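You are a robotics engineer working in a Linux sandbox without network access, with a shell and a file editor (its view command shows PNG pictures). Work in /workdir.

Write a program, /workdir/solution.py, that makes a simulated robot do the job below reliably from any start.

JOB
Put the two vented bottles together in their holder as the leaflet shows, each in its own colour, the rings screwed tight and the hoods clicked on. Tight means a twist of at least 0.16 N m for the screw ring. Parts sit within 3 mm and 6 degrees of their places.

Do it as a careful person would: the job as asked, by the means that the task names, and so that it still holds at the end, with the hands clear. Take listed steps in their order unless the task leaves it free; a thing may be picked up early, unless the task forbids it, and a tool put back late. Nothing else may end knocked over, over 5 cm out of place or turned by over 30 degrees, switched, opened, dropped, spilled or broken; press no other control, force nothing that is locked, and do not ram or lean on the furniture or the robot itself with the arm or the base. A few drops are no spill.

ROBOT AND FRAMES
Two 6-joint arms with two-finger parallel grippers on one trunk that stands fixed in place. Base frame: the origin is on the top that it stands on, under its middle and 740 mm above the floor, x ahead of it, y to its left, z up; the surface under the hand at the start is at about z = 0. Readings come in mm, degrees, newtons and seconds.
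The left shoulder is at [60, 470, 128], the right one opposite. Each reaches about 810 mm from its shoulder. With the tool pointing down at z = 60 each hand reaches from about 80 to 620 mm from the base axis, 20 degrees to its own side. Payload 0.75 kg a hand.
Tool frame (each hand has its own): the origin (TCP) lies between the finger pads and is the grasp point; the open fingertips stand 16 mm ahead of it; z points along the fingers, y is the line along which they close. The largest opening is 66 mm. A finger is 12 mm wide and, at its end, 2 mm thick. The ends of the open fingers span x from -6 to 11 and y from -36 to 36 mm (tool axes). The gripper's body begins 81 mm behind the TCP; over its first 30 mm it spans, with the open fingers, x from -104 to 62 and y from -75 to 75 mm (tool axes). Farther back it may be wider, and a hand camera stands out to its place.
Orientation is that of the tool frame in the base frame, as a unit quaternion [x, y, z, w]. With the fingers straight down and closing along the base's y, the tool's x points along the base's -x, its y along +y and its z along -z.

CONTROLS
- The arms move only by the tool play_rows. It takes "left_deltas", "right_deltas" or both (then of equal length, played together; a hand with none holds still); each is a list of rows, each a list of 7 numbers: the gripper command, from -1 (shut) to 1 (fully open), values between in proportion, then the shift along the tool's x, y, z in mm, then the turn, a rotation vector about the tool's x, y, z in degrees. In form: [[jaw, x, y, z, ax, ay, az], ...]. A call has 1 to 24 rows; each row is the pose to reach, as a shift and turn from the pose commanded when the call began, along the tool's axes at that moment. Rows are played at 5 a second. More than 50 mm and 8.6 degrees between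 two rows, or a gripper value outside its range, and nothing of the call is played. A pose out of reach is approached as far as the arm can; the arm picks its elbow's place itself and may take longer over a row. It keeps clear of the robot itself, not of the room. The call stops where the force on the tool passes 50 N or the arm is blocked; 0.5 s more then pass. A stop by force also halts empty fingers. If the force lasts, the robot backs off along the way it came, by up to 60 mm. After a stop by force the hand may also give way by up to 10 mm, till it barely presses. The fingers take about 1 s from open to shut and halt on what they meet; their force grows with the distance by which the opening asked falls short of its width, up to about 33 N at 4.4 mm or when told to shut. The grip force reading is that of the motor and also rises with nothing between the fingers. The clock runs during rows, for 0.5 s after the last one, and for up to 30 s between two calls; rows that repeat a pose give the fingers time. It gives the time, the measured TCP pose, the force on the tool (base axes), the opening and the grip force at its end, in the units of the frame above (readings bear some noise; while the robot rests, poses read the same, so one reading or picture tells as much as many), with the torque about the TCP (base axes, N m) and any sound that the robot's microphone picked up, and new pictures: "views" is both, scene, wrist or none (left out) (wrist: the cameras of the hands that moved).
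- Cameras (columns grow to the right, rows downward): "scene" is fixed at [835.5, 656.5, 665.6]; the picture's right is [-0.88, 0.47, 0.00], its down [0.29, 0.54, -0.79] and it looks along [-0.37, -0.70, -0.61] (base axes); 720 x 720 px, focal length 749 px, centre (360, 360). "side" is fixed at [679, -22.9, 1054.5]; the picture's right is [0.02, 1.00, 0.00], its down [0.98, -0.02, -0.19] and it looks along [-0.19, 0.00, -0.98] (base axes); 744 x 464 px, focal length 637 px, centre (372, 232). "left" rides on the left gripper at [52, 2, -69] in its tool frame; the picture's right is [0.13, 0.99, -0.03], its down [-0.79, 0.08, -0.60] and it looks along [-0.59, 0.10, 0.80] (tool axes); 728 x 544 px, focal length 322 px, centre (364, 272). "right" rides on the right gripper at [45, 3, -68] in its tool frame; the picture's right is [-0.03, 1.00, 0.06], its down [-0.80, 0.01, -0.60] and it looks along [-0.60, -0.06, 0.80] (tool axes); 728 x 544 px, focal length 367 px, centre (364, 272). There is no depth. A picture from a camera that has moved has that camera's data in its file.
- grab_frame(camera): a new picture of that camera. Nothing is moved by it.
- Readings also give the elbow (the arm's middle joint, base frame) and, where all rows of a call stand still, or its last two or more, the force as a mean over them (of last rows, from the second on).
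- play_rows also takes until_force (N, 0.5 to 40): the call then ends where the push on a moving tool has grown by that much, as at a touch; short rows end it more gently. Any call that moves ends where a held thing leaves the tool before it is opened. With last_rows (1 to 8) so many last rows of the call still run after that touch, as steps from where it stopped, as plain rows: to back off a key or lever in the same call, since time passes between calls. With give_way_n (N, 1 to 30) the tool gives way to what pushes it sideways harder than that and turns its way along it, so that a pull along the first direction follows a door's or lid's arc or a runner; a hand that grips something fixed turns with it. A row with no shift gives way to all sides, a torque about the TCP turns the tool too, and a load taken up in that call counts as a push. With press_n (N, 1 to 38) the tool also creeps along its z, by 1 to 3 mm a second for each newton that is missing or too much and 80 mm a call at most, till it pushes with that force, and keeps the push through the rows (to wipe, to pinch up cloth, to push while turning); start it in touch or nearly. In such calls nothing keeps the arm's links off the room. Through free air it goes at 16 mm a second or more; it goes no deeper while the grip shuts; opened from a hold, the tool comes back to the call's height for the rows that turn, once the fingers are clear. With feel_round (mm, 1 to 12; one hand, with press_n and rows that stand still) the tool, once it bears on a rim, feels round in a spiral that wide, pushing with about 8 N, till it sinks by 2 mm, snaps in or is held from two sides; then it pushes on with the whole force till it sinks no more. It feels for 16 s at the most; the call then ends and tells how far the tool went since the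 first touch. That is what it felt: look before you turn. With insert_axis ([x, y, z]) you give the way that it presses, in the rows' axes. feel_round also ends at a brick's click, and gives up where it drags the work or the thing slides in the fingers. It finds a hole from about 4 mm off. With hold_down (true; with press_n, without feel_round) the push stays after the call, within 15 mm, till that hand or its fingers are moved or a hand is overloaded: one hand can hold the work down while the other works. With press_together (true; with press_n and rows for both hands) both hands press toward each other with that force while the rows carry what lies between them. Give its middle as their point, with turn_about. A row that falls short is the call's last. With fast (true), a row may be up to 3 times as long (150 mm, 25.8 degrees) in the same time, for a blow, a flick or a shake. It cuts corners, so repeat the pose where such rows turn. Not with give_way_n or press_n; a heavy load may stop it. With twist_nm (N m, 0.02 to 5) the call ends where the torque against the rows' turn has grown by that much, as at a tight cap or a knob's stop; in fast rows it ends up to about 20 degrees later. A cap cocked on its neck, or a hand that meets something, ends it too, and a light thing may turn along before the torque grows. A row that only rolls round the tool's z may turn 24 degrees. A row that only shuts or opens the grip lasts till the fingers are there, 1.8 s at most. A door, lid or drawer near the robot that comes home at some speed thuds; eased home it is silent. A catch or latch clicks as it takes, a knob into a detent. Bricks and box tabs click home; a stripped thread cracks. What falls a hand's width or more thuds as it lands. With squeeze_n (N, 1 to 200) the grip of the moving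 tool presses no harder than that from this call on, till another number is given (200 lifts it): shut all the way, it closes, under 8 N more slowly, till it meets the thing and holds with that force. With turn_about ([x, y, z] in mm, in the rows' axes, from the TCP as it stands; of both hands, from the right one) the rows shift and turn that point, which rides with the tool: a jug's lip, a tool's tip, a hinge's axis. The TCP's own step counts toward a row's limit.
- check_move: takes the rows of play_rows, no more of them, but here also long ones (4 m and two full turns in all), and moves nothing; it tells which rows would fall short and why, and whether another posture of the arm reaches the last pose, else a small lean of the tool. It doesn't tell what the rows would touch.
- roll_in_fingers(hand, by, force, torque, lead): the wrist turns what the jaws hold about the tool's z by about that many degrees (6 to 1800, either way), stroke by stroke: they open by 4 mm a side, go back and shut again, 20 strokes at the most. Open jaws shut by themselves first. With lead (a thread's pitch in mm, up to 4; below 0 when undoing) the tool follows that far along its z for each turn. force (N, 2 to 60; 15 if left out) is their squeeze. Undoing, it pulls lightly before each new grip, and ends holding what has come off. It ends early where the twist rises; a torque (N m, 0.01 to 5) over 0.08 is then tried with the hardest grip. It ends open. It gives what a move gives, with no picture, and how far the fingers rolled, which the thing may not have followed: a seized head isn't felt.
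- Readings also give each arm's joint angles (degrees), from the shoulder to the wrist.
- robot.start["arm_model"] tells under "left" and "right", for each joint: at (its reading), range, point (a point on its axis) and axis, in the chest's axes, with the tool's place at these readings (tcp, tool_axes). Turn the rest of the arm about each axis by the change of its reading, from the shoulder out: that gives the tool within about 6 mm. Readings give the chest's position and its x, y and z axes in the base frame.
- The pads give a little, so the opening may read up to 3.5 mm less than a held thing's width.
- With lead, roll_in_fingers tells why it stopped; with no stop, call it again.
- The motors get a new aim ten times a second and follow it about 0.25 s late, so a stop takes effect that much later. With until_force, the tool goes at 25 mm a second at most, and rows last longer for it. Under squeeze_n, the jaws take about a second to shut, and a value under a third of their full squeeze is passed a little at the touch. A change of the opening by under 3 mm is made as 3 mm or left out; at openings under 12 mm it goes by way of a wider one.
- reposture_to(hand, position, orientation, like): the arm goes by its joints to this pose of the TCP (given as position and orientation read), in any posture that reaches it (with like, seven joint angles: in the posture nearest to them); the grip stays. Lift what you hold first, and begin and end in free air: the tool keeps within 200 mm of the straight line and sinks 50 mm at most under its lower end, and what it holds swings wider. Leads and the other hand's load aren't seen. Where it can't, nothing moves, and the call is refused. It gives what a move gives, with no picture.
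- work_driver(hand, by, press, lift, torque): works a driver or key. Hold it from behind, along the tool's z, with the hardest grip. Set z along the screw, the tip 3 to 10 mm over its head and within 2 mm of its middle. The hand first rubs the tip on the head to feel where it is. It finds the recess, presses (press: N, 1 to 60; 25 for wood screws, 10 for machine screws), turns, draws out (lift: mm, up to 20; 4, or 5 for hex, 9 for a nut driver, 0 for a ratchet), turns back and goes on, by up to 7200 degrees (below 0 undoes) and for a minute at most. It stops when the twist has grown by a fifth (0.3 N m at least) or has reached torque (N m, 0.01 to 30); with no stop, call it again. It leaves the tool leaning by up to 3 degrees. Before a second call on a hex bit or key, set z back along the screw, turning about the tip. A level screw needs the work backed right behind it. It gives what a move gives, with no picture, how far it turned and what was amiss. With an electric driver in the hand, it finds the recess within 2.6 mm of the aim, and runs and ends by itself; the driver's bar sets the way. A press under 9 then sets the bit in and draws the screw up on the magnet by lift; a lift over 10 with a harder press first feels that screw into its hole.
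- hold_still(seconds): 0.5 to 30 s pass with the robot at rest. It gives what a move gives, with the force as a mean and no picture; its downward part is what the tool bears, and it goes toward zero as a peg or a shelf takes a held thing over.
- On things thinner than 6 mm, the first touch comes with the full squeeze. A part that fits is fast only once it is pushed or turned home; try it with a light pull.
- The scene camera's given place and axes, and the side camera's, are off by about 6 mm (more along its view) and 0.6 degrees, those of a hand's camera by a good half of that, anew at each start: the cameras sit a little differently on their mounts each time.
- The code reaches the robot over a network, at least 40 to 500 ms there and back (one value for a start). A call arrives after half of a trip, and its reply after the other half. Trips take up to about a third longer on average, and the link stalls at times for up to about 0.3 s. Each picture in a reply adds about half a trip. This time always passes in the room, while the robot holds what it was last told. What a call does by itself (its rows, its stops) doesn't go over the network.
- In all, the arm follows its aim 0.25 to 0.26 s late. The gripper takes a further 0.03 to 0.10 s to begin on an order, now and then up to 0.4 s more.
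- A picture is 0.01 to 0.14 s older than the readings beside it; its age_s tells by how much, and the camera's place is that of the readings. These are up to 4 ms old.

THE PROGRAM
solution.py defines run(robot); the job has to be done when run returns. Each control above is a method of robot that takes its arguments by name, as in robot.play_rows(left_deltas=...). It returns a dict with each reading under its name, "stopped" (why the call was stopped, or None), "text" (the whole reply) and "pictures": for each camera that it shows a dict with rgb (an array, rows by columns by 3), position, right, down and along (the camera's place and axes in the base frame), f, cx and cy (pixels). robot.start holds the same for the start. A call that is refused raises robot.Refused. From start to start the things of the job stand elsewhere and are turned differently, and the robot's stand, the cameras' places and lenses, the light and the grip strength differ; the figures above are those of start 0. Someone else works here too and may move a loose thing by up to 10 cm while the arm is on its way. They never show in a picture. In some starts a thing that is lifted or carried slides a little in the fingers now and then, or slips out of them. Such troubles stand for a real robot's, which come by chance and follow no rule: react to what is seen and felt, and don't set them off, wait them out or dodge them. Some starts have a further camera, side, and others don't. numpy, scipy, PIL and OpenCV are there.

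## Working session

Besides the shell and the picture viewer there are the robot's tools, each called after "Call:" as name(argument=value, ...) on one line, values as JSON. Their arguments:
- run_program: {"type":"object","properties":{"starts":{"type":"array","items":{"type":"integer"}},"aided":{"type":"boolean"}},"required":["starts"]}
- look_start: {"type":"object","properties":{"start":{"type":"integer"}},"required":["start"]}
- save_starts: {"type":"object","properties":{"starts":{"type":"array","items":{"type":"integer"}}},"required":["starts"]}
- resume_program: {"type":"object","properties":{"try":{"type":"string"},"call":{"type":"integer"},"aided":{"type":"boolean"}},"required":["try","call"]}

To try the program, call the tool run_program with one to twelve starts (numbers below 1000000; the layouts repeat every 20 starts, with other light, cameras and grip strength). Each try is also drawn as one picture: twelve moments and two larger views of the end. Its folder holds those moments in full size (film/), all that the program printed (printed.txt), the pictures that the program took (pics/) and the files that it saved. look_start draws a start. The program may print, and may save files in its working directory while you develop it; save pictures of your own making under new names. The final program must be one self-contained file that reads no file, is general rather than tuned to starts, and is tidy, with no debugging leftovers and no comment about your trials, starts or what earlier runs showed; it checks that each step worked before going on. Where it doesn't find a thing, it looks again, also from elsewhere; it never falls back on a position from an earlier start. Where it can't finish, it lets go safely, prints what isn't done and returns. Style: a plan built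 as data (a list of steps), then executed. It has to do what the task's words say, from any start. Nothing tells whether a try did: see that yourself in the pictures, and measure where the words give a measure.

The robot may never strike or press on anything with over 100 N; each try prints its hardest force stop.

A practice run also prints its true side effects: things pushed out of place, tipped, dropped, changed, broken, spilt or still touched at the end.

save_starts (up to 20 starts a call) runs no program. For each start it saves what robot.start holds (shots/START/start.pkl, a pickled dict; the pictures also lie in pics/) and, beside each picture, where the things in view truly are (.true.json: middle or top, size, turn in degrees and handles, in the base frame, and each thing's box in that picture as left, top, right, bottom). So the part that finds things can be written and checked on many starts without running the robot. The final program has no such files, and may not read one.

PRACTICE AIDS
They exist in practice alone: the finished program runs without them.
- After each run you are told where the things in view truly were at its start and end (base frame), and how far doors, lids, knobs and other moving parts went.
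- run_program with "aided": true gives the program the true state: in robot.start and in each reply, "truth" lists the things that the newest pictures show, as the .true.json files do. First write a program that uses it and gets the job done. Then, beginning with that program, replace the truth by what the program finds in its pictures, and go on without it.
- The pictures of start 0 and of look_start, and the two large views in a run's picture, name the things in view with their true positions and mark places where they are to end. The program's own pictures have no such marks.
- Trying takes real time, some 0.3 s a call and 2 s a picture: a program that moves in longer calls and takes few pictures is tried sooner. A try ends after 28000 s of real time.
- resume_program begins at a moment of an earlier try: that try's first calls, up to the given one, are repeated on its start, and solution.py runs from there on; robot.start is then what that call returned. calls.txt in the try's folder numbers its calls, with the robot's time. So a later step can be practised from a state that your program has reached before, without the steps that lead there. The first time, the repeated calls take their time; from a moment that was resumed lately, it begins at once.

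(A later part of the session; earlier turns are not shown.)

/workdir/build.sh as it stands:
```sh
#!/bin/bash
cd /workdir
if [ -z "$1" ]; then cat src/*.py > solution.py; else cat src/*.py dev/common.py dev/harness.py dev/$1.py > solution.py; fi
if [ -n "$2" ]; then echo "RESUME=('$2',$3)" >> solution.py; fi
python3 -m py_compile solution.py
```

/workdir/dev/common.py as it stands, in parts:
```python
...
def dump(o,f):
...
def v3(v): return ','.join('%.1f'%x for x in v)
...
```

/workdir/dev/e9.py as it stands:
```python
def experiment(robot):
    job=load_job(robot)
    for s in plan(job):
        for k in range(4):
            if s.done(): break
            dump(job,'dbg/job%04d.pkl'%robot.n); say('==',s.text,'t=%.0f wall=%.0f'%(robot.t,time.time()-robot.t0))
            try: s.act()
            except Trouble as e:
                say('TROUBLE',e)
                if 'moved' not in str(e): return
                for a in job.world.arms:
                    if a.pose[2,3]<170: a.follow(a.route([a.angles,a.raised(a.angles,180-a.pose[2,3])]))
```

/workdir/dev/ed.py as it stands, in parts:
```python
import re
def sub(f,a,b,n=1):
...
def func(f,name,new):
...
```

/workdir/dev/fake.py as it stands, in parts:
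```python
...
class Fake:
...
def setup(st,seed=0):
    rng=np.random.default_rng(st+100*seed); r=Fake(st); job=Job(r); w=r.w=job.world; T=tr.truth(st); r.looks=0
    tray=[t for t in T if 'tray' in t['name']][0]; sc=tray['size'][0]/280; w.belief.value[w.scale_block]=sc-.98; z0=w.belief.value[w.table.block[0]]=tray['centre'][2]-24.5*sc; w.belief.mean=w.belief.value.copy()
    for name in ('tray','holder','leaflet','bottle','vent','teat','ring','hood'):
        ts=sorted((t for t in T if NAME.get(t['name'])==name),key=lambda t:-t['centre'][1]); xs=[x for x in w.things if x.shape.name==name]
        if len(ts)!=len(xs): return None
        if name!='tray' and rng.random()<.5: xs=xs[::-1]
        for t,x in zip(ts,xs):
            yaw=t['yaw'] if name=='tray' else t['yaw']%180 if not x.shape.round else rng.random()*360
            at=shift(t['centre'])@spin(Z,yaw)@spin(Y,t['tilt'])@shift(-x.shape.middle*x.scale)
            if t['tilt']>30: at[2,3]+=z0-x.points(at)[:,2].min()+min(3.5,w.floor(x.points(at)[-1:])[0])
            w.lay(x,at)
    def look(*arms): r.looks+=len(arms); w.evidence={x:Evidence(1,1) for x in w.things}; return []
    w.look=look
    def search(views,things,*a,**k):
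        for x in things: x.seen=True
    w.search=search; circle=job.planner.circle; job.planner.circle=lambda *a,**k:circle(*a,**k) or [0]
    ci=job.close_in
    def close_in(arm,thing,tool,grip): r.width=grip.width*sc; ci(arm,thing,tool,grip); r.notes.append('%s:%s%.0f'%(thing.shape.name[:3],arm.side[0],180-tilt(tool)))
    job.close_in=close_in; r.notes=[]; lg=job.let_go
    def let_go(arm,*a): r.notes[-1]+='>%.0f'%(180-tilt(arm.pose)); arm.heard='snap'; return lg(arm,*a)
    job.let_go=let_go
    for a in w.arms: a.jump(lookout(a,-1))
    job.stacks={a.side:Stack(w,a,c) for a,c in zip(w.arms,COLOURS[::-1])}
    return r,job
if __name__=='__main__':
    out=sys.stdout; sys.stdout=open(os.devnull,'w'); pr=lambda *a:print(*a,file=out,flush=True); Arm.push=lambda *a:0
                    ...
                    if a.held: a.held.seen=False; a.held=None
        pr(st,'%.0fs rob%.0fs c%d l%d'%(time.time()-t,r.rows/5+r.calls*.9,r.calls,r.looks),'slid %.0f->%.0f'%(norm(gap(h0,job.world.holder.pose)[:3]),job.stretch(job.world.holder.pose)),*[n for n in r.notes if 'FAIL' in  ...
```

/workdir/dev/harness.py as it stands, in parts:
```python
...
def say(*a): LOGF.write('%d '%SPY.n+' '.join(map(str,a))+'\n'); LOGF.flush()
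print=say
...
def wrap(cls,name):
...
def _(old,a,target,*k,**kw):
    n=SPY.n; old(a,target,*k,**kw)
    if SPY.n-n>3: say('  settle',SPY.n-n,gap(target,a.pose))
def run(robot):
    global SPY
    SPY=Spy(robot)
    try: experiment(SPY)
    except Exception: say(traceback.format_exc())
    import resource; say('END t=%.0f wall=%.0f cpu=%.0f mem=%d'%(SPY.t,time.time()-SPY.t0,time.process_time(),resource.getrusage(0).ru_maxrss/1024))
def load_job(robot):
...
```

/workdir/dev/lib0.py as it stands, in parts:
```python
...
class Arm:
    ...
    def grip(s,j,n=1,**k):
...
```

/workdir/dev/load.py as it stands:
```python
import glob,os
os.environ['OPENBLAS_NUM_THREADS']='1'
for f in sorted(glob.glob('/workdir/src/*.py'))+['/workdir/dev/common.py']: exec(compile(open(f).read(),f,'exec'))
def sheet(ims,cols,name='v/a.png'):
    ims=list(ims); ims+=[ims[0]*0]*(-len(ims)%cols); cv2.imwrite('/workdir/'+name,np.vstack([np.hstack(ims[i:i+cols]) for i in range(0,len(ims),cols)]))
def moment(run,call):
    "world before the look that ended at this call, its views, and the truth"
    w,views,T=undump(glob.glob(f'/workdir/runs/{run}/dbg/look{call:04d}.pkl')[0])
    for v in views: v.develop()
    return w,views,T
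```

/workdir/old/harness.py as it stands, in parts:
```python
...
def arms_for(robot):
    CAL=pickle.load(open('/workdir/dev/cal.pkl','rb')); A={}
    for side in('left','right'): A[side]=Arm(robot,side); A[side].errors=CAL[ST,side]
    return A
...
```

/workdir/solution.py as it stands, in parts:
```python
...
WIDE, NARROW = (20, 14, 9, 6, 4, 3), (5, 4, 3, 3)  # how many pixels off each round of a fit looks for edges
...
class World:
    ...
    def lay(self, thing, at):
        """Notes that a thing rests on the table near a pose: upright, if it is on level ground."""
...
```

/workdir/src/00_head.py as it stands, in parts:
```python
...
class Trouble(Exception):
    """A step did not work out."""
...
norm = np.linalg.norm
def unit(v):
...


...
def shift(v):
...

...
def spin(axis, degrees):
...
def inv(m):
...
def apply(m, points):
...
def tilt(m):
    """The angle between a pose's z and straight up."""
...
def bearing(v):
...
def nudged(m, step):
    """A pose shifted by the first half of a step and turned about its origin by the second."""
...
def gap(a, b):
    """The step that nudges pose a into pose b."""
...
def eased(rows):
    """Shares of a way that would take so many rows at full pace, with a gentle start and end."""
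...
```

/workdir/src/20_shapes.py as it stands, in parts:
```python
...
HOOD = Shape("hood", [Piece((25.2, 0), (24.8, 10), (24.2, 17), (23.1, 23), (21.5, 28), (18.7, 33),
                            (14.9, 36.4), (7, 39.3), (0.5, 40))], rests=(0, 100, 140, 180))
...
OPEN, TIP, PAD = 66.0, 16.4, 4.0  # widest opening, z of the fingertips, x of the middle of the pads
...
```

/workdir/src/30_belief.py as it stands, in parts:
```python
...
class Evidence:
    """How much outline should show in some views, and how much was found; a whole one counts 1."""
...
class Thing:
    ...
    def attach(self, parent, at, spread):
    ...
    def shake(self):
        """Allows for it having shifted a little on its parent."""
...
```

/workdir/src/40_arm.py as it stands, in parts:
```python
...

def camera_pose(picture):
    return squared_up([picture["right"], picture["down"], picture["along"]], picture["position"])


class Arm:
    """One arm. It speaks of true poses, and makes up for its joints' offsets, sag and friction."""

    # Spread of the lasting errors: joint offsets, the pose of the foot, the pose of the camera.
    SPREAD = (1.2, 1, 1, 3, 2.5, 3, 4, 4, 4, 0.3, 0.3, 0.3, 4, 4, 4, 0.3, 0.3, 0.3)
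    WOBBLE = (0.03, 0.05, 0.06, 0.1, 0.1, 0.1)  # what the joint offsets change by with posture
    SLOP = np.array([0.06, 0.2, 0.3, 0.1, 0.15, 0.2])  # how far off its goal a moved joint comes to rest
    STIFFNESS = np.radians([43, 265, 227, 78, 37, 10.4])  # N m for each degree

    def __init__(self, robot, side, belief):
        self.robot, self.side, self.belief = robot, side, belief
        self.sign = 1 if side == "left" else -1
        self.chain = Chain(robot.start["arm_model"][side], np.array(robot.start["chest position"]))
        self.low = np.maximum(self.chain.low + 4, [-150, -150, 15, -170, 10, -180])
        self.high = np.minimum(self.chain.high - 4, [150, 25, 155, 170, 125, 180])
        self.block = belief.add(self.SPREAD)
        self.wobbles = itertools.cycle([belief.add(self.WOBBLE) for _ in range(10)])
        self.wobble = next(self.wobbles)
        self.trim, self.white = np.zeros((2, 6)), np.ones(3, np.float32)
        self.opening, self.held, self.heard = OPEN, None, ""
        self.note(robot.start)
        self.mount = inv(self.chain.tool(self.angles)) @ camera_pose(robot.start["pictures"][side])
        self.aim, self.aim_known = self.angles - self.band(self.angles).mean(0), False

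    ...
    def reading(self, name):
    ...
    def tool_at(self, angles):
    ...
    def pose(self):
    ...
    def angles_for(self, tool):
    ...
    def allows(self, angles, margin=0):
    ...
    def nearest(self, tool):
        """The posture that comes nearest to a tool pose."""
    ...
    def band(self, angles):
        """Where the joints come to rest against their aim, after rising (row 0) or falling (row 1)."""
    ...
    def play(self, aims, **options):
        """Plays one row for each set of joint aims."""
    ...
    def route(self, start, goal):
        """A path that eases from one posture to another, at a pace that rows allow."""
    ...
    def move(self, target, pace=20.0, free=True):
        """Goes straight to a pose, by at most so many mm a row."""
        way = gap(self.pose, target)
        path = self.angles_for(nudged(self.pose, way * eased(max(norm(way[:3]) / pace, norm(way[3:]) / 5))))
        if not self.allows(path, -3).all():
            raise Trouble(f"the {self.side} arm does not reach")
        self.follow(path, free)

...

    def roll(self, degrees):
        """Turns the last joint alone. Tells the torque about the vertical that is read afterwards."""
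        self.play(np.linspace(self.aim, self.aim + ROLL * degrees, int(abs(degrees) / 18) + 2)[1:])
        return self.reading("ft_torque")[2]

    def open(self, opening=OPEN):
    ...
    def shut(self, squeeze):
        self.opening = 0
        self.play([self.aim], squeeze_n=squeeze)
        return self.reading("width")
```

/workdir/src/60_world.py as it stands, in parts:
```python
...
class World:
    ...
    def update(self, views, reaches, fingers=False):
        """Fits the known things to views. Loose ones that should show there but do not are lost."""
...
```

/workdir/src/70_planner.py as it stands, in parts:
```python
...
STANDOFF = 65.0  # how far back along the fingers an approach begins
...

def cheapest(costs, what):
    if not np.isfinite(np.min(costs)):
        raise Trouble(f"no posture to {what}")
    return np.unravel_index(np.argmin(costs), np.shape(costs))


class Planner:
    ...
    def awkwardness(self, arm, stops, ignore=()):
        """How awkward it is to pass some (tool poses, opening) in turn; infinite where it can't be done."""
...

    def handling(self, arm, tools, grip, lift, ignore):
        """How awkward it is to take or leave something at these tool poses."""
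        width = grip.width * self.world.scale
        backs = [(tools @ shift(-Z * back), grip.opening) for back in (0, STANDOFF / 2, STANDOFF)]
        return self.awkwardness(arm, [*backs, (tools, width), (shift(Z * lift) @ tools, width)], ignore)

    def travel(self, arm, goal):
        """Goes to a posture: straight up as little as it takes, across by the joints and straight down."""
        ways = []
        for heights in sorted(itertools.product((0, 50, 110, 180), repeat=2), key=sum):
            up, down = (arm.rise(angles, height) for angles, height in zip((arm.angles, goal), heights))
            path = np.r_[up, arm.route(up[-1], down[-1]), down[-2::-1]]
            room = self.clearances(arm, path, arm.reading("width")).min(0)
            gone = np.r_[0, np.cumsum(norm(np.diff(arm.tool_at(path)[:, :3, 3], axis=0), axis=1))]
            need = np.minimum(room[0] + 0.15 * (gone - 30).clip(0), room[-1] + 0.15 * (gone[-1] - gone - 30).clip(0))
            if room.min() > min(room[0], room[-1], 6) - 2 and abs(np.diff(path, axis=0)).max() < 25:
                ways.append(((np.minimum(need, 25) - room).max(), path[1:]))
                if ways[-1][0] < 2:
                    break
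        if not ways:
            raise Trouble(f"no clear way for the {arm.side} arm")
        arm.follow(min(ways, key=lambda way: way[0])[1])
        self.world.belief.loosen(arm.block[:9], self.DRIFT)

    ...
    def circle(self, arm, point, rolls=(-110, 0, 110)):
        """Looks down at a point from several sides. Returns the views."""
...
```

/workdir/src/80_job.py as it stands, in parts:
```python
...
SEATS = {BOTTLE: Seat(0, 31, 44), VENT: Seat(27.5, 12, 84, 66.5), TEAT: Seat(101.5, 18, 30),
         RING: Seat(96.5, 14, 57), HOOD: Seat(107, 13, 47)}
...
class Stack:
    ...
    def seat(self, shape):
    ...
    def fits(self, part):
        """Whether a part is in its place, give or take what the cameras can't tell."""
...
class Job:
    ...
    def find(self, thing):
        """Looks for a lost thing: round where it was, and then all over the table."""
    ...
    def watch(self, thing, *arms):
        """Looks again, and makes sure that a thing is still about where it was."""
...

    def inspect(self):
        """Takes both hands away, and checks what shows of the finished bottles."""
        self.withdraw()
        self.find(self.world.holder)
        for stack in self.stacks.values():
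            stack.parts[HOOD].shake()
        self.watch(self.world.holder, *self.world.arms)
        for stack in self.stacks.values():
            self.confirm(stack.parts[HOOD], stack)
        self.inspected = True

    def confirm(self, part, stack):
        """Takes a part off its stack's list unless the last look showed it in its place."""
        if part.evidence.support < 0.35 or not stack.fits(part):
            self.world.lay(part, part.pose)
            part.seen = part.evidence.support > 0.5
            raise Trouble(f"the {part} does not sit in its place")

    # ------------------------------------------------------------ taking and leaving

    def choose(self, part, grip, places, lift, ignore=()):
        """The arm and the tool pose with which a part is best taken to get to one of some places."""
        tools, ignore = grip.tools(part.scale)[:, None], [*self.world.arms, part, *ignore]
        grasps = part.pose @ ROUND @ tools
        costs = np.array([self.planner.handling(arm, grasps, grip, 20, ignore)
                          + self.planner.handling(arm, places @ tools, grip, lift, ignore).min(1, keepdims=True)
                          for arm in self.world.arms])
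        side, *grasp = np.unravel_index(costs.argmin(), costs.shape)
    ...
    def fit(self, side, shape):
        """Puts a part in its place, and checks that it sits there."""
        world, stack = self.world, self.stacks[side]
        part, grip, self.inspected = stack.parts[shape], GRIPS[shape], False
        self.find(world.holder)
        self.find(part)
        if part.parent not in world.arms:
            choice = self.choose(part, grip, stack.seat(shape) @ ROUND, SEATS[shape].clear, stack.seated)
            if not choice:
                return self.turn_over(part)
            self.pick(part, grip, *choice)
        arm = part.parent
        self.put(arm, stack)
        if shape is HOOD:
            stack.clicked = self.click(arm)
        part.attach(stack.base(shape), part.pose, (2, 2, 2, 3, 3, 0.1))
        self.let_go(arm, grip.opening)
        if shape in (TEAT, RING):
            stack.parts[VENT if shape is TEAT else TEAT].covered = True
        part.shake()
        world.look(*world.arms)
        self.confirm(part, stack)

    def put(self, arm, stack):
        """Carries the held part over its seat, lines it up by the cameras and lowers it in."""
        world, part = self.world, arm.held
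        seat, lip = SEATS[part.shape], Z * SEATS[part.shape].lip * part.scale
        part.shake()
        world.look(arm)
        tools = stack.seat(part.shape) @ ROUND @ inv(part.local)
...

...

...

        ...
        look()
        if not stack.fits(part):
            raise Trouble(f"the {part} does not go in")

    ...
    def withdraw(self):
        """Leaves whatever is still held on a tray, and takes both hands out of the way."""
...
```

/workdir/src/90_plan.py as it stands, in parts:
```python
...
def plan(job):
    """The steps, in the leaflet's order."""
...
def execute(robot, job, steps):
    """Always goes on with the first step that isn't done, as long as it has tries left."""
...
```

```bash
cd /workdir && cat > /tmp/e.py <<'EOF'
import sys; sys.path.insert(0,'/workdir/dev')
from ed import *
sub('40_arm','''  # N m for each degree
''','''  # N m for each degree
    DRAG = 0.05  # N m of the last joint's friction that show in the torque
''')
sub('40_arm','''self.opening, self.held, self.heard = OPEN, None, ""''','''self.opening, self.grasped, self.held, self.heard = OPEN, 0, None, ""''')
sub('40_arm','''    def roll(self, degrees):''','''    def relax(self):
        """Stops pushing against anything."""
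        low, high = self.angles - self.band(self.angles)[::-1]
        if abs(self.aim - np.clip(self.aim, low, high)).max() > 0.5:
            self.play(self.route(self.aim, (low + high) / 2))

    def roll(self, degrees):''')
sub('40_arm','''        return self.reading("width")
''','''        self.grasped = self.reading("width")
        return self.grasped

    def lost_hold(self):
        self.play([self.aim] * 3)
        return self.reading("width") < 0.6 * self.grasped
''')
sub('70_planner','''    def handling(self, arm, tools, grip, lift, ignore):
        """How awkward it is to take or leave something at these tool poses."""
        width = grip.width * self.world.scale
        backs = [(tools @ shift(-Z * back), grip.opening) for back in (0, STANDOFF / 2, STANDOFF)]
        return self.awkwardness(arm, [*backs, (tools, width), (shift(Z * lift) @ tools, width)], ignore)
''','''    def handling(self, arm, tools, grip, lift, ignore):
        """How awkward it is to take or leave something at these tool poses."""
        held = [(shift(Z * height) @ tools, grip.width * self.world.scale) for height in (0, lift)]
        return self.awkwardness(arm, approach(tools, grip) + held, ignore)

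    def sliding(self, arm, grasps, grip, goal):
        """How awkward it is to slide the holder to a pose, with the tool at these poses on it."""
        world = self.world
        ignore, load = [*world.arms, world.holder], [part for part in world.parts if part.parent is not world.table]
        return (self.awkwardness(arm, approach(world.holder.pose @ grasps, grip), ignore)
                + self.awkwardness(arm, approach(goal @ grasps, grip), ignore + load))
''')
sub('70_planner','''def cheapest(''','''def approach(tools, grip):
    """The tool poses and openings on the way to a grip."""
    return [(tools @ shift(-Z * back), grip.opening) for back in (0, STANDOFF / 2, STANDOFF)]


def cheapest(''')
func('80_job','inspect','''
    def inspect(self):
        """Checks what shows of the finished bottles, with the hands away from them."""
        self.find(self.world.holder)
        for stack in self.stacks.values():
            self.withdraw()
            self.confirm(stack.parts[HOOD], stack)
        self.withdraw()
        self.inspected = True
''')
func('80_job','confirm','''
    def confirm(self, part, stack):
        """Makes sure that a part sits in its place: from all sides, if the first look leaves doubt."""
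        world = self.world
        part.shake()
        self.watch(world.holder, *world.arms)
        if part.evidence.support > 0.45 and stack.fits(part):
            return
        views = self.planner.circle(stack.arm, part.middle)
        part.attach(part.parent, stack.seat(part.shape), (4, 4, 4, 6, 6, 0.1))
        world.update(views, WIDE)
        if part.evidence.support < 0.35 or not stack.fits(part):
            world.lay(part, part.pose)
            part.seen = part.evidence.support > 0.5
            raise Trouble(f"the {part} does not sit in its place")
''')
sub('80_job','''        arm = part.parent
        self.put(arm, stack)
''','''        arm = part.parent
        arm.heard, stack.tight = "", stack.tight and shape is HOOD
        self.put(arm, stack)
''')
sub('80_job','''        if not stack.fits(part):
            raise Trouble(f"the {part} does not go in")''','''        if not stack.fits(part) and "snap" not in arm.heard:
            raise Trouble(f"the {part} does not go in")''')
H='/workdir/dev/harness.py'
sub(H,'''    if SPY.n-n>3: say('  settle',SPY.n-n,gap(target,a.pose))
''','''    say('  settle',SPY.n-n,v3(g0[:3]),'->',v3(gap(target@shift(k[0]),a.pose@shift(k[0]))[:5]))
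PLAYS=[]
@wrap(Arm,'follow')
def _(old,a,path,free=True):
    q0,trim=a.angles,a.trim.copy(); old(a,path,free); PLAYS.append((SPY.n,a.side,free,q0,np.array(path),a.aim,a.angles,trim,str(a.held)))
@wrap(Stack,'fits')
def _(old,s,part):
    r=old(s,part); m=inv(s.seat(part.shape))@part.pose; lip=Z*SEATS[part.shape].lip*part.scale
    say('  fits' if r else '  MISFIT',part,v3(apply(m,lip)-lip),'t%.1f'%tilt(m),'%.1f/%.2f'%(part.evidence.shown,part.evidence.support)); return r
''')
sub(H,"    n=SPY.n; old(a,target,*k,**kw)","    n=SPY.n; g0=gap(target@shift(k[0]),a.pose@shift(k[0])); old(a,target,*k,**kw)")
sub(H,"    import resource;","    pickle.dump(PLAYS,open('plays.pkl','wb'))\n    import resource;")
open('/workdir/dev/e9.py','w').write('''def experiment(robot):
    job=load_job(robot); steps=plan(job)
    def logged(text,act):
        dump(job,'dbg/job%04d.pkl'%robot.n); say('==',text,'t=%.0f wall=%.0f'%(robot.t,time.time()-robot.t0))
        if time.time()-robot.t0>3300: raise SystemError('too long')
        act()
    for s in steps: s.act=partial(logged,s.text,s.act)
    execute(robot,job,steps)
''')
F='/workdir/dev/fake.py'
sub(F,"w.evidence={x:Evidence(1,1) for x in w.things}; return []","[setattr(x,'evidence',Evidence(1,1)) for x in w.things]; return []")
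sub(F,"def close_in(arm,thing,tool,grip): r.width=grip.width*sc; ci(arm,thing,tool,grip)","def close_in(thing,grip,arm,tool): r.width=grip.width*sc; ci(thing,grip,arm,tool)")
sub(F,"    return r,job\n","""    job.home=w.holder.pose; job.click=lambda arm:True; sl=job.slide
    def slide(homeward):
        a=w.holder.pose; sl(homeward); b=w.holder.pose
        if homeward:
            W=np.array([s.well for s in job.stacks.values()]); i=norm(apply(job.home,W)-apply(a,W),axis=1).argmax(); p,q=apply(b,W[i]),apply(a,W[1-i]); d=unit(p-q)*np.sign(W[i,0])
            w.lay(w.holder,shift(p-d*W[i,0])@spin(Z,bearing(d))); r.notes[-1]+='H'
    job.slide=slide
    return r,job
""")
sub(F,"if 'FAIL' in n or","if 'FAIL' in n or 'H' in n or")
EOF
python3 /tmp/e.py && ./build.sh e9 && (python3 dev/fake.py 0 0 1 2 3 4 6 7 8 9 > v/o1.txt 2>&1 & python3 dev/fake.py 0 10 11 13 15 16 17 18 19 > v/o2.txt 2>&1; wait; cat v/o1.txt v/o2.txt)
```

```text
Traceback (most recent call last):
  File "/workdir/dev/fake.py", line 63, in <module>
    if not s.done(): s.act()
                     ~~~~~^^
  File "/workdir/src/80_job.py", line 329, in tighten
    self.confirm(ring, stack)
    ~~~~~~~~~~~~^^^^^^^^^^^^^
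  File "/workdir/src/80_job.py", line 147, in confirm
    world.update(views, WIDE)
    ~~~~~~~~~~~~^^^^^^^^^^^^^
  File "/workdir/src/60_world.py", line 219, in update
    information, evidence = self.fit(views, self.in_sight, reaches, fingers)
                            ~~~~~~~~^^^^^^^^^^^^^^^^^^^^^^^^^^^^^^^^^^^^^^^^
  File "/workdir/src/60_world.py", line 63, in fit
    view.aim()
    ^^^^^^^^
AttributeError: 'int' object has no attribute 'aim'
Traceback (most recent call last):
  File "/workdir/dev/fake.py", line 63, in <module>
    if not s.done(): s.act()
                     ~~~~~^^
  File "/workdir/src/80_job.py", line 329, in tighten
    self.confirm(ring, stack)
    ~~~~~~~~~~~~^^^^^^^^^^^^^
  File "/workdir/src/80_job.py", line 147, in confirm
    world.update(views, WIDE)
    ~~~~~~~~~~~~^^^^^^^^^^^^^
  File "/workdir/src/60_world.py", line 219, in update
    information, evidence = self.fit(views, self.in_sight, reaches, fingers)
                            ~~~~~~~~^^^^^^^^^^^^^^^^^^^^^^^^^^^^^^^^^^^^^^^^
  File "/workdir/src/60_world.py", line 63, in fit
    view.aim()
    ^^^^^^^^
AttributeError: 'int' object has no attribute 'aim'
```

```bash
cd /workdir && sed -i 's/job.home=w.holder.pose; job.click/job.confirm=lambda p,s:p.attach(p.parent,s.seat(p.shape),np.ones(6)); job.home=w.holder.pose; job.click/' dev/fake.py && (python3 dev/fake.py 0 0 1 2 3 4 6 7 8 9 > v/o1.txt 2>&1 & python3 dev/fake.py 0 10 11 13 15 16 17 18 19 > v/o2.txt 2>&1; wait; cat v/o1.txt v/o2.txt)
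```

```text
0 5s rob410s c167 l118 slid 0->537
1 7s rob427s c181 l122 slid 24->529
2 7s rob464s c189 l126 slid 19->546 ven:l33>39 hol:r10>10H
3 7s rob466s c195 l126 slid 20->556 ven:l16>69 hol:r10>10H
4 7s rob446s c185 l126 slid 15->553 hol:l20>20H
6 7s rob458s c190 l126 slid 28->557 ven:l22>70 hol:r0>0H
7 9s rob576s c226 l135 slid 9->583 ven:l36>24 ven:l16>59 hol:l10>10H hol:r10>10H
8 7s rob487s c196 l130 slid 8->595 ven:l16>59 hol:l10>10H hol:r0>0H
9 7s rob484s c196 l130 slid 14->580 hol:l20>20H hol:r20>20H
10 7s rob463s c192 l126 slid 27->563 ven:l17>60 hol:l10>10H
11 6s rob446s c185 l122 slid 26->528 ven:l29>70
13 7s rob485s c199 l128 slid 13->606 ven:l12>69 FAIL[the left arm does not reach] hol:r10>10H hol:l20>20H
15 7s rob501s c204 l134 slid 11->621 ven:l4>79 hol:r10>10H hol:l20>20H hol:r10>10H
16 7s rob461s c192 l126 slid 23->569 hol:l10>10H
17 7s rob487s c200 l130 slid 11->590 hol:r10>10H hol:l10>10H
18 7s rob471s c195 l126 slid 32->574 ven:l27>59 hol:r20>20H
19 7s rob485s c197 l130 slid 29->597 ven:l7>79 hol:r10>10H hol:l20>20H
```

```bash
cd /workdir && cat > /tmp/t.py <<'EOF'
import sys; sys.path.insert(0,'/workdir/dev')
from fake import *
r,job=setup(13); mv=Arm.move
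def move(a,t,*k,**kw):
    print(a.side,a.angles,a.angles_for(t)); mv(a,t,*k,**kw)
Arm.move=move
for s in plan(job)[:6]:
    if not s.done(): s.act()
EOF
python3 /tmp/t.py 2>&1 | tail -22 | cut -c1-200
```

```text
left [-13.7 -56.1  83.4 -33.0  50.4  75.9] [-13.7 -57.8  81.8 -31.7  53.2  73.7]
left [-55.3 -37.5  41.5 -13.6  58.9  28.0] [-55.3 -37.5  41.5 -13.6  58.9  28.0]
left [-55.3 -37.5  41.5 -13.6  58.9  28.0] [-55.3 -37.2  43.4 -13.9  56.7  28.6]
left [-55.3 -33.9  43.4 -14.3  55.4  30.1] [-53.8 -43.0  48.8 -14.4  59.3  30.7]
right [ -10.2  -79.6  104.9   31.3   72.2 -109.8] [  -6.6  -76.7  109.0   33.5   64.5 -111.0]
right [  -6.6  -76.7  109.0   33.5   64.5 -111.0] [  -4.5  -74.5  110.9   35.2   60.2 -112.0]
right [  -4.5  -74.5  110.9   35.2   60.2 -112.0] [  -4.5  -76.7  109.2   34.0   63.4 -109.5]
right [ 53.7 -44.9  55.4  11.3  51.9 -22.2] [ 53.7 -44.9  54.6  10.9  51.9 -21.8]
right [ 53.7 -44.9  54.5  10.8  51.9 -21.7] [ 53.7 -44.3  56.1  11.2  49.9 -22.3]
right [ 53.7 -40.8  55.9  11.4  48.7 -23.5] [ 52.6 -49.8  60.3  11.3  53.4 -23.7]
right [ 24.2 -84.7 100.4  -1.6  64.4   8.8] [ 24.0 -80.9 104.2  -1.7  56.7   8.9]
right [ 24.0 -80.9 104.2  -1.7  56.7   8.8] [ 23.9 -78.2 106.0  -1.7  52.3   8.9]
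right [ 23.9 -78.2 106.0  -1.7  52.3   8.9] [ 23.9 -79.9 103.8  -1.7  56.2   8.8]
right [ 49.9 -54.8  48.2   1.0  85.5  -6.0] [ 49.9 -53.3  47.4   1.1  85.9  -6.1]
right [ 49.9 -53.2  47.3   1.0  86.0  -6.1] [ 49.9 -53.0  60.8   1.1  72.2  -6.3]
right [ 49.9 -51.2  60.6   1.1  72.4  -6.3] [ 49.8 -54.3  53.3   1.1  82.8  -6.2]
left [-21.2 -52.1  67.7  11.3  69.1 -65.7] [-20.3 -48.8  70.1  11.8  63.3 -66.0]
left [-20.3 -48.8  70.1  11.8  63.3 -66.0] [-19.7 -46.5  71.1  12.1  60.1 -66.3]
left [-19.7 -46.5  71.1  12.1  60.1 -66.2] [-19.7 -48.1  69.6  11.7  63.0 -65.5]
left [-33.7 -59.3  86.3 -82.6  55.5 -72.0] [-33.7 -60.6  86.3 -82.6  55.5 -72.0]
left [-33.7 -60.7  86.3 -82.6  55.5 -72.0] [-33.7 -53.5  90.8 -90.7  54.8 -57.8]
left [-33.7 -52.0  90.8 -90.7  54.8 -56.5] [-26.0 -58.5  96.5 -85.5  60.8 -57.1]
```

```bash
cd /workdir && sed -i 's/plan(job)\[:6\]/plan(job)/' /tmp/t.py && python3 /tmp/t.py 2>&1 | tail -22 | cut -c1-200
```

```text
right [ 53.7 -46.1  45.5   9.6  61.9 -19.6] [ 53.7 -45.4  52.8  10.5  54.2 -21.3]
right [ 53.7 -43.9  52.5  10.5  54.5 -22.1] [ 52.6 -52.1  55.3  10.4  60.0 -22.2]
left [ -52.0  -30.7   11.5    0.0  109.2 -160.0] [ -52.0  -35.6   28.9    0.0   96.8 -160.0]
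left [ -52.0  -35.6   28.8    0.0   96.8 -160.0] [ -52.0  -36.3   34.6    0.0   91.6 -160.0]
twist 0 20 0.25
left [-52.0 -34.6  39.5   0.0  88.0 138.6] [-52.0 -32.5  23.3   0.0 102.2 138.6]
left [-19.9 -56.3  82.8   1.8  33.5  -3.3] [-19.8 -49.7  79.4   1.9  30.3  -3.4]
left [-19.8 -49.7  79.5   1.9  30.4  -3.3] [-19.8 -45.7  76.9   2.0  28.9  -3.4]
left [-19.8 -45.7  76.9   2.0  28.9  -3.3] [-19.8 -47.7  76.0   1.8  31.8  -3.1]
left [-58.0 -39.4  34.6  -3.3  65.4   6.6] [-58.0 -39.3  33.8  -3.3  65.8   6.6]
left [-58.0 -39.4  33.7  -3.3  65.8   6.6] [-58.0 -39.7  41.0  -3.5  59.0   7.0]
left [-58.0 -38.3  40.7  -3.5  59.1   7.0] [-57.6 -46.9  44.9  -3.5  63.6   7.1]
right [  -7.2  -63.6   94.2   34.0   63.0 -105.4] [  -4.2  -59.6   96.3   36.6   56.8 -107.1]
right [  -4.2  -59.7   96.3   36.5   56.8 -107.1] [  -2.5  -57.1   97.0   38.3   53.4 -108.2]
right [  -2.5  -57.1   96.9   38.3   53.4 -108.2] [  -2.5  -59.4   96.0   36.8   56.0 -105.7]
right [ 56.7 -48.4  47.8  -0.4  60.0   0.8] [ 56.7 -47.0  47.0  -0.4  60.0   0.8]
right [ 56.7 -46.9  46.9  -0.4  60.0   0.8] [ 56.7 -46.5  52.7  -0.4  53.8   0.8]
right [ 56.7 -45.0  52.5  -0.4  54.1   0.8] [ 56.7 -53.3  55.3  -0.4  59.6   0.8]
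right [ 51.1 -54.1  63.6  -1.8  71.5  10.6] [ 51.0 -52.4  66.7  -1.9  65.9  10.6]
right [ 51.0 -52.7  66.6  -1.9  66.1  10.6] [ 50.9 -50.3  67.8  -1.9  62.6  10.7]
right [ 50.9 -50.3  67.7  -1.9  62.7  10.6] [ 46.4 -48.0  63.6  -1.0  64.4   5.8]
right [ 46.4 -48.1  63.7  -1.1  64.4   5.8] [ 46.6 -53.0  59.4  -1.0  73.6   5.8]
```

```bash
cd /workdir && cat > /tmp/e.py <<'EOF'
import sys; sys.path.insert(0,'/workdir/dev')
from ed import *
sub('40_arm','''        path = self.angles_for(nudged(self.pose, way * eased(max(norm(way[:3]) / pace, norm(way[3:]) / 5))))
        if not self.allows(path, -3).all():
''','''        path = self.nearest(nudged(self.pose, way * eased(max(norm(way[:3]) / pace, norm(way[3:]) / 5))))
        if norm(gap(self.tool_at(path[-1]), target)) > 3 or not smooth([self.angles, *path]):
''')
sub('40_arm','''def camera_pose(''','''def smooth(path):
    """Whether no joint leaps between the postures of a path."""
    return abs(np.diff(path, axis=0)).max() < 25


def camera_pose(''')
sub('70_planner','abs(np.diff(path, axis=0)).max() < 25','smooth(path)')
EOF
python3 /tmp/e.py && ./build.sh e9 && python3 dev/fake.py 0 13 && free -m
```

```text
13 7s rob488s c200 l130 slid 13->606 ven:l12>69 hol:r10>10H hol:l20>20H
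               total        used        free      shared  buff/cache   available
Mem:            3983         359        3486          13         360        3624
Swap:              0           0           0
```

Call:
run_program(starts=[3,7,19,2,4,15], aided=true)

```text
start 3: the program ran to its end; ended at 3013 s after 1154 calls; force stops 0; side effects: vb ring teal was dropped, not set down; picture: runs/017_start3/film.png
truly, at the start (base frame, mm): twin bottle holder middle [409.0, -42.0, 14.0], turned 86.0 degrees; vented bottle middle [410.0, 309.0, 49.0], turned 126.0 degrees; vent tube middle [397.0, -361.0, 43.0], turned -53.0 degrees; latex teat middle [398.0, -269.0, 22.0], turned 30.0 degrees; vented bottle middle [418.0, -458.0, 49.0], turned -17.0 degrees; vent tube middle [554.0, 360.0, 17.0], turned -150.0 degrees; latex teat middle [409.0, 159.0, 22.0], turned 93.0 degrees; screw ring middle [469.0, 227.0, 13.0], turned -85.0 degrees; bottle hood middle [490.0, 305.0, 22.0], turned -172.0 degrees; screw ring middle [479.0, -296.0, 13.0], turned 22.0 degrees; bottle hood middle [483.0, -403.0, 22.0], turned 176.0 degrees; leaflet middle [194.0, -55.0, 132.0], turned 90.0 degrees; bottle parts tray middle [456.0, 243.0, 22.0], turned 84.0 degrees; bottle parts tray middle [458.0, -352.0, 22.0], turned 98.0 degrees
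truly, at the end (base frame, mm): twin bottle holder middle [374.0, -10.0, 14.0], turned 86.0 degrees; vented bottle middle [435.0, -32.0, 40.0], turned -43.0 degrees; vent tube middle [452.0, -25.0, 33.0], turned 111.0 degrees; latex teat middle [493.0, -7.0, 16.0], turned 62.0 degrees; vented bottle middle [379.0, 44.0, 54.0], turned -9.0 degrees; vent tube middle [380.0, 43.0, 73.0], turned 30.0 degrees; latex teat middle [380.0, 43.0, 121.0], turned 70.0 degrees; screw ring middle [477.0, -14.0, 24.0], turned 139.0 degrees; bottle hood middle [485.0, 302.0, 22.0], turned -171.0 degrees; screw ring middle [479.0, -296.0, 13.0], turned 22.0 degrees; bottle hood middle [483.0, -403.0, 22.0], turned 176.0 degrees; bottle parts tray middle [458.0, -352.0, 22.0], turned 98.0 degrees; bottle parts tray middle [452.0, 239.0, 22.0], turned 85.0 degrees; leaflet middle [194.0, -55.0, 132.0], turned 90.0 degrees

start 7: the program ran to its end; ended at 479 s after 265 calls; force stops 0; side effects: none; picture: runs/017_start7/film.png
truly, at the start (base frame, mm): twin bottle holder middle [405.0, -65.0, 11.0], turned 92.0 degrees; vented bottle middle [384.0, -455.0, 46.0], turned 161.0 degrees; vent tube middle [430.0, -355.0, 40.0], turned -129.0 degrees; latex teat middle [408.0, -279.0, 18.0], turned 113.0 degrees; vented bottle middle [369.0, 313.0, 46.0], turned -130.0 degrees; vent tube middle [268.0, 299.0, 30.0], turned 146.0 degrees; latex teat middle [374.0, 138.0, 18.0], turned 92.0 degrees; screw ring middle [446.0, 161.0, 9.0], turned -169.0 degrees; bottle hood middle [442.0, 264.0, 18.0], turned 38.0 degrees; screw ring middle [482.0, -318.0, 9.0], turned 101.0 degrees; bottle hood middle [478.0, -445.0, 18.0], turned -124.0 degrees; leaflet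 middle [184.0, -120.0, 128.0], turned 90.0 degrees; bottle parts tray middle [414.0, 221.0, 19.0], turned 92.0 degrees; bottle parts tray middle [455.0, -376.0, 19.0], turned 85.0 degrees
truly, at the end (base frame, mm): twin bottle holder middle [359.0, -30.0, 11.0], turned 93.0 degrees; vented bottle middle [361.0, -85.0, 51.0], turned -134.0 degrees; vent tube middle [360.0, -85.0, 70.0], turned -99.0 degrees; latex teat middle [408.0, -279.0, 18.0], turned 113.0 degrees; vented bottle middle [356.0, 24.0, 51.0], turned -157.0 degrees; vent tube middle [354.0, 315.0, 12.0], turned -64.0 degrees; latex teat middle [374.0, 138.0, 18.0], turned 92.0 degrees; screw ring middle [446.0, 161.0, 9.0], turned -169.0 degrees; bottle hood middle [442.0, 264.0, 18.0], turned 38.0 degrees; screw ring middle [482.0, -318.0, 9.0], turned 101.0 degrees; bottle hood middle [478.0, -445.0, 18.0], turned -124.0 degrees; bottle parts tray middle [455.0, -376.0, 19.0], turned 85.0 degrees; bottle parts tray middle [414.0, 221.0, 19.0], turned 92.0 degrees; leaflet middle [184.0, -120.0, 128.0], turned 90.0 degrees

start 19: the program ran to its end; ended at 1116 s after 718 calls; force stops 0; side effects: none; picture: runs/017_start19/film.png
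truly, at the start (base frame, mm): twin bottle holder middle [437.0, -59.0, 9.0], turned 91.0 degrees; vented bottle middle [375.0, 298.0, 47.0], turned -152.0 degrees; vent tube middle [407.0, -383.0, 40.0], turned -115.0 degrees; latex teat middle [412.0, -290.0, 17.0], turned -3.0 degrees; vented bottle middle [414.0, -472.0, 47.0], turned -51.0 degrees; vent tube middle [548.0, 294.0, 12.0], turned 64.0 degrees; latex teat middle [385.0, 134.0, 17.0], turned 91.0 degrees; screw ring middle [506.0, -284.0, 7.0], turned 90.0 degrees; bottle hood middle [528.0, -388.0, 17.0], turned 114.0 degrees; screw ring middle [445.0, 208.0, 7.0], turned 96.0 degrees; bottle hood middle [487.0, 268.0, 17.0], turned -109.0 degrees; leaflet middle [192.0, -106.0, 125.0], turned 88.0 degrees; bottle parts tray middle [429.0, 221.0, 18.0], turned 91.0 degrees; bottle parts tray middle [469.0, -369.0, 18.0], turned 97.0 degrees
truly, at the end (base frame, mm): twin bottle holder middle [409.0, -56.0, 9.0], turned 85.0 degrees; vented bottle middle [404.0, -115.0, 52.0], turned -170.0 degrees; vent tube middle [404.0, -114.0, 72.0], turned -125.0 degrees; latex teat middle [404.0, -114.0, 125.0], turned -14.0 degrees; vented bottle middle [415.0, 2.0, 52.0], turned -91.0 degrees; vent tube middle [415.0, 2.0, 72.0], turned -5.0 degrees; latex teat middle [415.0, 2.0, 125.0], turned 72.0 degrees; screw ring middle [404.0, -115.0, 104.0], turned 135.0 degrees; bottle hood middle [404.0, -115.0, 130.0], turned -179.0 degrees; screw ring middle [415.0, 2.0, 104.0], turned 139.0 degrees; bottle hood middle [415.0, 2.0, 130.0], turned -146.0 degrees; bottle parts tray middle [470.0, -369.0, 18.0], turned 97.0 degrees; bottle parts tray middle [430.0, 221.0, 18.0], turned 91.0 degrees; leaflet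 middle [192.0, -106.0, 125.0], turned 88.0 degrees

start 2: the program ran to its end; ended at 1069 s after 805 calls; force stops 0; side effects: none; picture: runs/017_start2/film.png
truly, at the start (base frame, mm): twin bottle holder middle [428.0, -8.0, 6.0], turned 84.0 degrees; vented bottle middle [464.0, 340.0, 41.0], turned -122.0 degrees; vent tube middle [419.0, -291.0, 34.0], turned 93.0 degrees; latex teat middle [409.0, -233.0, 13.0], turned 60.0 degrees; vented bottle middle [372.0, -369.0, 41.0], turned -149.0 degrees; vent tube middle [374.0, 299.0, 5.0], turned 97.0 degrees; latex teat middle [427.0, 199.0, 13.0], turned 84.0 degrees; screw ring middle [493.0, 214.0, 4.0], turned -101.0 degrees; bottle hood middle [454.0, -372.0, 13.0], turned -13.0 degrees; screw ring middle [487.0, -261.0, 4.0], turned 119.0 degrees; bottle hood middle [626.0, 265.0, 9.0], turned -147.0 degrees; leaflet middle [200.0, -31.0, 123.0], turned 94.0 degrees; bottle parts tray middle [477.0, 273.0, 14.0], turned 84.0 degrees; bottle parts tray middle [449.0, -320.0, 14.0], turned 77.0 degrees
truly, at the end (base frame, mm): twin bottle holder middle [392.0, 9.0, 6.0], turned 86.0 degrees; vented bottle middle [388.0, -45.0, 45.0], turned -21.0 degrees; vent tube middle [388.0, -45.0, 64.0], turned -83.0 degrees; latex teat middle [388.0, -44.0, 113.0], turned -114.0 degrees; vented bottle middle [395.0, 63.0, 45.0], turned 69.0 degrees; vent tube middle [396.0, 62.0, 64.0], turned -111.0 degrees; latex teat middle [396.0, 62.0, 113.0], turned -76.0 degrees; screw ring middle [388.0, -45.0, 93.0], turned 100.0 degrees; bottle hood middle [388.0, -45.0, 117.0], turned 88.0 degrees; screw ring middle [395.0, 63.0, 93.0], turned 8.0 degrees; bottle hood middle [395.0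, 63.0, 117.0], turned -128.0 degrees; bottle parts tray middle [449.0, -320.0, 14.0], turned 77.0 degrees; bottle parts tray middle [477.0, 273.0, 14.0], turned 84.0 degrees; leaflet middle [200.0, -31.0, 123.0], turned 94.0 degrees

start 4: the program ran to its end; ended at 1068 s after 533 calls; force stops 0; side effects: none; picture: runs/017_start4/film.png
truly, at the start (base frame, mm): twin bottle holder middle [429.0, 20.0, 13.0], turned 95.0 degrees; vented bottle middle [470.0, -333.0, 51.0], turned 129.0 degrees; vent tube middle [466.0, -246.0, 44.0], turned 21.0 degrees; latex teat middle [470.0, -190.0, 21.0], turned -118.0 degrees; vented bottle middle [387.0, 383.0, 51.0], turned -52.0 degrees; vent tube middle [396.0, 321.0, 44.0], turned 34.0 degrees; latex teat middle [399.0, 249.0, 21.0], turned -8.0 degrees; screw ring middle [567.0, -208.0, 11.0], turned 88.0 degrees; bottle hood middle [474.0, 380.0, 21.0], turned 131.0 degrees; screw ring middle [479.0, 258.0, 11.0], turned -152.0 degrees; bottle hood middle [572.0, -305.0, 21.0], turned -101.0 degrees; leaflet middle [209.0, 47.0, 129.0], turned 101.0 degrees; bottle parts tray middle [523.0, -268.0, 22.0], turned 87.0 degrees; bottle parts tray middle [434.0, 313.0, 22.0], turned 97.0 degrees
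truly, at the end (base frame, mm): twin bottle holder middle [413.0, 14.0, 13.0], turned 90.0 degrees; vented bottle middle [413.0, -46.0, 57.0], turned 46.0 degrees; vent tube middle [413.0, -46.0, 77.0], turned -22.0 degrees; latex teat middle [413.0, -47.0, 130.0], turned -175.0 degrees; vented bottle middle [415.0, 73.0, 57.0], turned -87.0 degrees; vent tube middle [414.0, 73.0, 77.0], turned -35.0 degrees; latex teat middle [415.0, 73.0, 130.0], turned -76.0 degrees; screw ring middle [413.0, -46.0, 109.0], turned -8.0 degrees; bottle hood middle [413.0, -46.0, 135.0], turned 26.0 degrees; screw ring middle [415.0, 73.0, 109.0], turned 3.0 degrees; bottle hood middle [415.0, 73.0, 135.0], turned -49.0 degrees; bottle parts tray middle [435.0, 314.0, 22.0], turned 97.0 degrees; bottle parts tray middle [523.0, -268.0, 22.0], turned 87.0 degrees; leaflet middle [209.0, 47.0, 129.0], turned 101.0 degrees

start 15: the program ran to its end; ended at 2750 s after 1165 calls; force stops 0; side effects: none; picture: runs/017_start15/film.png
truly, at the start (base frame, mm): twin bottle holder middle [480.0, -60.0, 11.0], turned 107.0 degrees; vented bottle middle [393.0, 319.0, 46.0], turned -73.0 degrees; vent tube middle [432.0, -376.0, 40.0], turned 103.0 degrees; latex teat middle [433.0, -301.0, 18.0], turned -87.0 degrees; vented bottle middle [475.0, -460.0, 46.0], turned -46.0 degrees; vent tube middle [576.0, 274.0, 9.0], turned 162.0 degrees; latex teat middle [414.0, 173.0, 18.0], turned -23.0 degrees; screw ring middle [524.0, -334.0, 10.0], turned 18.0 degrees; bottle hood middle [552.0, -415.0, 18.0], turned 1.0 degrees; screw ring middle [495.0, 188.0, 10.0], turned -123.0 degrees; bottle hood middle [474.0, 312.0, 18.0], turned -93.0 degrees;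 leaflet middle [211.0, -63.0, 129.0], turned 99.0 degrees; bottle parts tray middle [446.0, 242.0, 19.0], turned 88.0 degrees; bottle parts tray middle [491.0, -370.0, 19.0], turned 102.0 degrees
truly, at the end (base frame, mm): twin bottle holder middle [381.0, -19.0, 11.0], turned 108.0 degrees; vented bottle middle [397.0, -69.0, 50.0], turned -115.0 degrees; vent tube middle [397.0, -70.0, 69.0], turned 65.0 degrees; latex teat middle [397.0, -70.0, 117.0], turned -141.0 degrees; vented bottle middle [364.0, 33.0, 50.0], turned -4.0 degrees; vent tube middle [364.0, 33.0, 69.0], turned -16.0 degrees; latex teat middle [364.0, 34.0, 117.0], turned -39.0 degrees; screw ring middle [397.0, -69.0, 98.0], turned 74.0 degrees; bottle hood middle [411.0, -82.0, 127.0], turned -41.0 degrees; screw ring middle [364.0, 33.0, 98.0], turned 148.0 degrees; bottle hood middle [474.0, 312.0, 18.0], turned -93.0 degrees; bottle parts tray middle [491.0, -370.0, 19.0], turned 102.0 degrees; bottle parts tray middle [445.0, 242.0, 19.0], turned 88.0 degrees; leaflet middle [211.0, -63.0, 129.0], turned 99.0 degrees
```

```bash
cd /workdir; sort -k3 -n v/mem.txt | tail -1; for s in 19 2 4 7; do echo "--- $s"; grep -v '  look\|trial\|settle\|  shut\|  fits' runs/017_start$s/my.txt | cut -c1-170 | sed 's/twist \(.\) \(..\) \(.....\).*/tw\1,\2,\3/' | awk '/ tw/{printf "%s ",$2;next}{print}'; done
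```

```text
00:58:12 1880 25
--- 19
0 == find the parts and read the leaflet t=0 wall=0
48 == bring the holder within reach t=113 wall=309
68 == fit the right bottle t=176 wall=369
99 == fit the left bottle t=214 wall=432
130 == fit the right vent t=260 wall=504
162 == fit the left vent t=301 wall=562
176 == fit the left vent t=331 wall=596
225 == fit the right teat t=423 wall=706
256 == fit the left teat t=464 wall=774
292 == fit the right ring t=510 wall=854
326 == screw the right ring tight t=555 wall=938
tw0,20,0.033 tw1,20,0.043 tw2,20,0.036 tw2,31,0.066 twist 380 == fit the left ring t=638 wall=1134
417 == screw the left ring tight t=698 wall=1223
tw0,20,0.046 tw1,20,0.046 tw2,20,0.033 tw2,31,0.099 tw2,42,0.283 473 == fit the right hood t=777 wall=1396
517 == fit the right hood t=838 wall=1500
557   MISFIT teal hood 3.1,-6.1,0.3 t1.5 1.4/0.59
566   MISFIT teal hood 5.4,-6.3,0.6 t7.8 0.9/0.57
566 Trouble: the teal hood does not sit in its place
566 == fit the right hood t=906 wall=1610
608 == fit the right hood t=959 wall=1739
638    # play_rows ['heard: snap'] None
645 == fit the left hood t=1005 wall=1845
680    # play_rows ['heard: snap'] None
687 == slide the holder back t=1060 wall=1965
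701 == slide the holder back t=1087 wall=2022
714 == check the bottles with the hands clear t=1113 wall=2091
718 Both bottles are put together in the holder.
718 END t=1113 wall=2097 cpu=150 mem=391
--- 2
0 == find the parts and read the leaflet t=0 wall=0
48 == bring the holder within reach t=112 wall=310
67 == fit the right bottle t=178 wall=372
102 == fit the left bottle t=219 wall=435
131 == fit the right vent t=258 wall=495
161 == fit the left vent t=294 wall=544
189   MISFIT blue vent -1.4,-2.2,5.2 t2.8 0.9/0.04
189 Trouble: the blue vent does not go in
193 == fit the left vent t=342 wall=624
216 == fit the right teat t=360 wall=659
219 Trouble: the latex teat has moved
221 == fit the right teat t=375 wall=673
256 == fit the left teat t=413 wall=737
288 == fit the right ring t=453 wall=796
315 == screw the right ring tight t=483 wall=850
twist tw1,20,0.016 tw2,20,0.173 tw2,31,0.216 tw2,42,0.313 373 == fit the left ring t=567 wall=1054
409 == screw the left ring tight t=613 wall=1118
tw0,20,0.033 tw1,20,0.033 twist twist 461 == fit the right hood t=691 wall=1310
495    # play_rows ['heard: snap'] None
502 == fit the left hood t=746 wall=1414
538    # play_rows ['heard: snap'] None
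544 == fit the left hood t=799 wall=1528
584 == fit the left hood t=839 wall=1618
622 == fit the left hood t=879 wall=1702
660 == fit the left hood t=917 wall=1834
690   MISFIT orange hood -3.0,-6.5,18.9 t1.7 0.8/0.72
690 Trouble: the orange hood does not go in
693 == fit the left hood t=954 wall=1944
725 == fit the left hood t=984 wall=2114
764 == fit the left hood t=1023 wall=2248
805 Not done: fit the left hood; slide the holder back; check the bottles with the hands clear
805 END t=1069 wall=2358 cpu=148 mem=395
--- 4
0 == find the parts and read the leaflet t=0 wall=0
48 == bring the holder within reach t=143 wall=301
65 == fit the right bottle t=215 wall=371
96 == fit the left bottle t=265 wall=448
125 == fit the right vent t=317 wall=523
155 == fit the left vent t=372 wall=596
184 == fit the right teat t=426 wall=672
218 == fit the left teat t=484 wall=760
248 == fit the right ring t=538 wall=832
284 == screw the right ring tight t=601 wall=933
twist tw1,20,0.026 twist twist 334 == fit the left ring t=697 wall=1157
365 == screw the left ring tight t=754 wall=1240
tw0,20,0.076 tw1,20,0.073 tw2,20,0.139 twist 418 == fit the right hood t=857 wall=1444
448    # play_rows ['heard: snap'] None
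455 == fit the left hood t=927 wall=1555
485   MISFIT orange hood -1.2,1.7,6.0 t1.1 0.7/0.65
485 Trouble: the orange hood does not go in
488 == fit the left hood t=992 wall=1650
506    # play_rows ['heard: snap'] None
515 == slide the holder back t=1026 wall=1712
529 == check the bottles with the hands clear t=1061 wall=1778
533 Both bottles are put together in the holder.
533 END t=1061 wall=1786 cpu=108 mem=385
--- 7
0 == find the parts and read the leaflet t=0 wall=0
48 == bring the holder within reach t=112 wall=303
67 == fit the right bottle t=180 wall=367
97 == fit the left bottle t=217 wall=428
125 == fit the right vent t=252 wall=482
158 == fit the left vent t=294 wall=537
173 == fit the left vent t=326 wall=574
192 Trouble: the fingers missed the blue vent
195 == fit the left vent t=381 wall=633
203 Trouble: the fingers missed the blue vent
205 == fit the left vent t=395 wall=648
215 Trouble: the fingers missed the blue vent
217 == fit the left vent t=410 wall=664
225 Trouble: the fingers missed the blue vent
227 == fit the left vent t=424 wall=683
237 Trouble: the fingers missed the blue vent
239 == fit the left vent t=440 wall=702
250 Trouble: the fingers missed the blue vent
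252 == fit the left vent t=457 wall=721
260 Trouble: the fingers missed the blue vent
265 Not done: fit the left vent; fit the right teat; fit the left teat; fit the right ring; screw the right ring tight; fit the left ring; screw the left ring tight; fit 
265 END t=479 wall=745 cpu=115 mem=389
```

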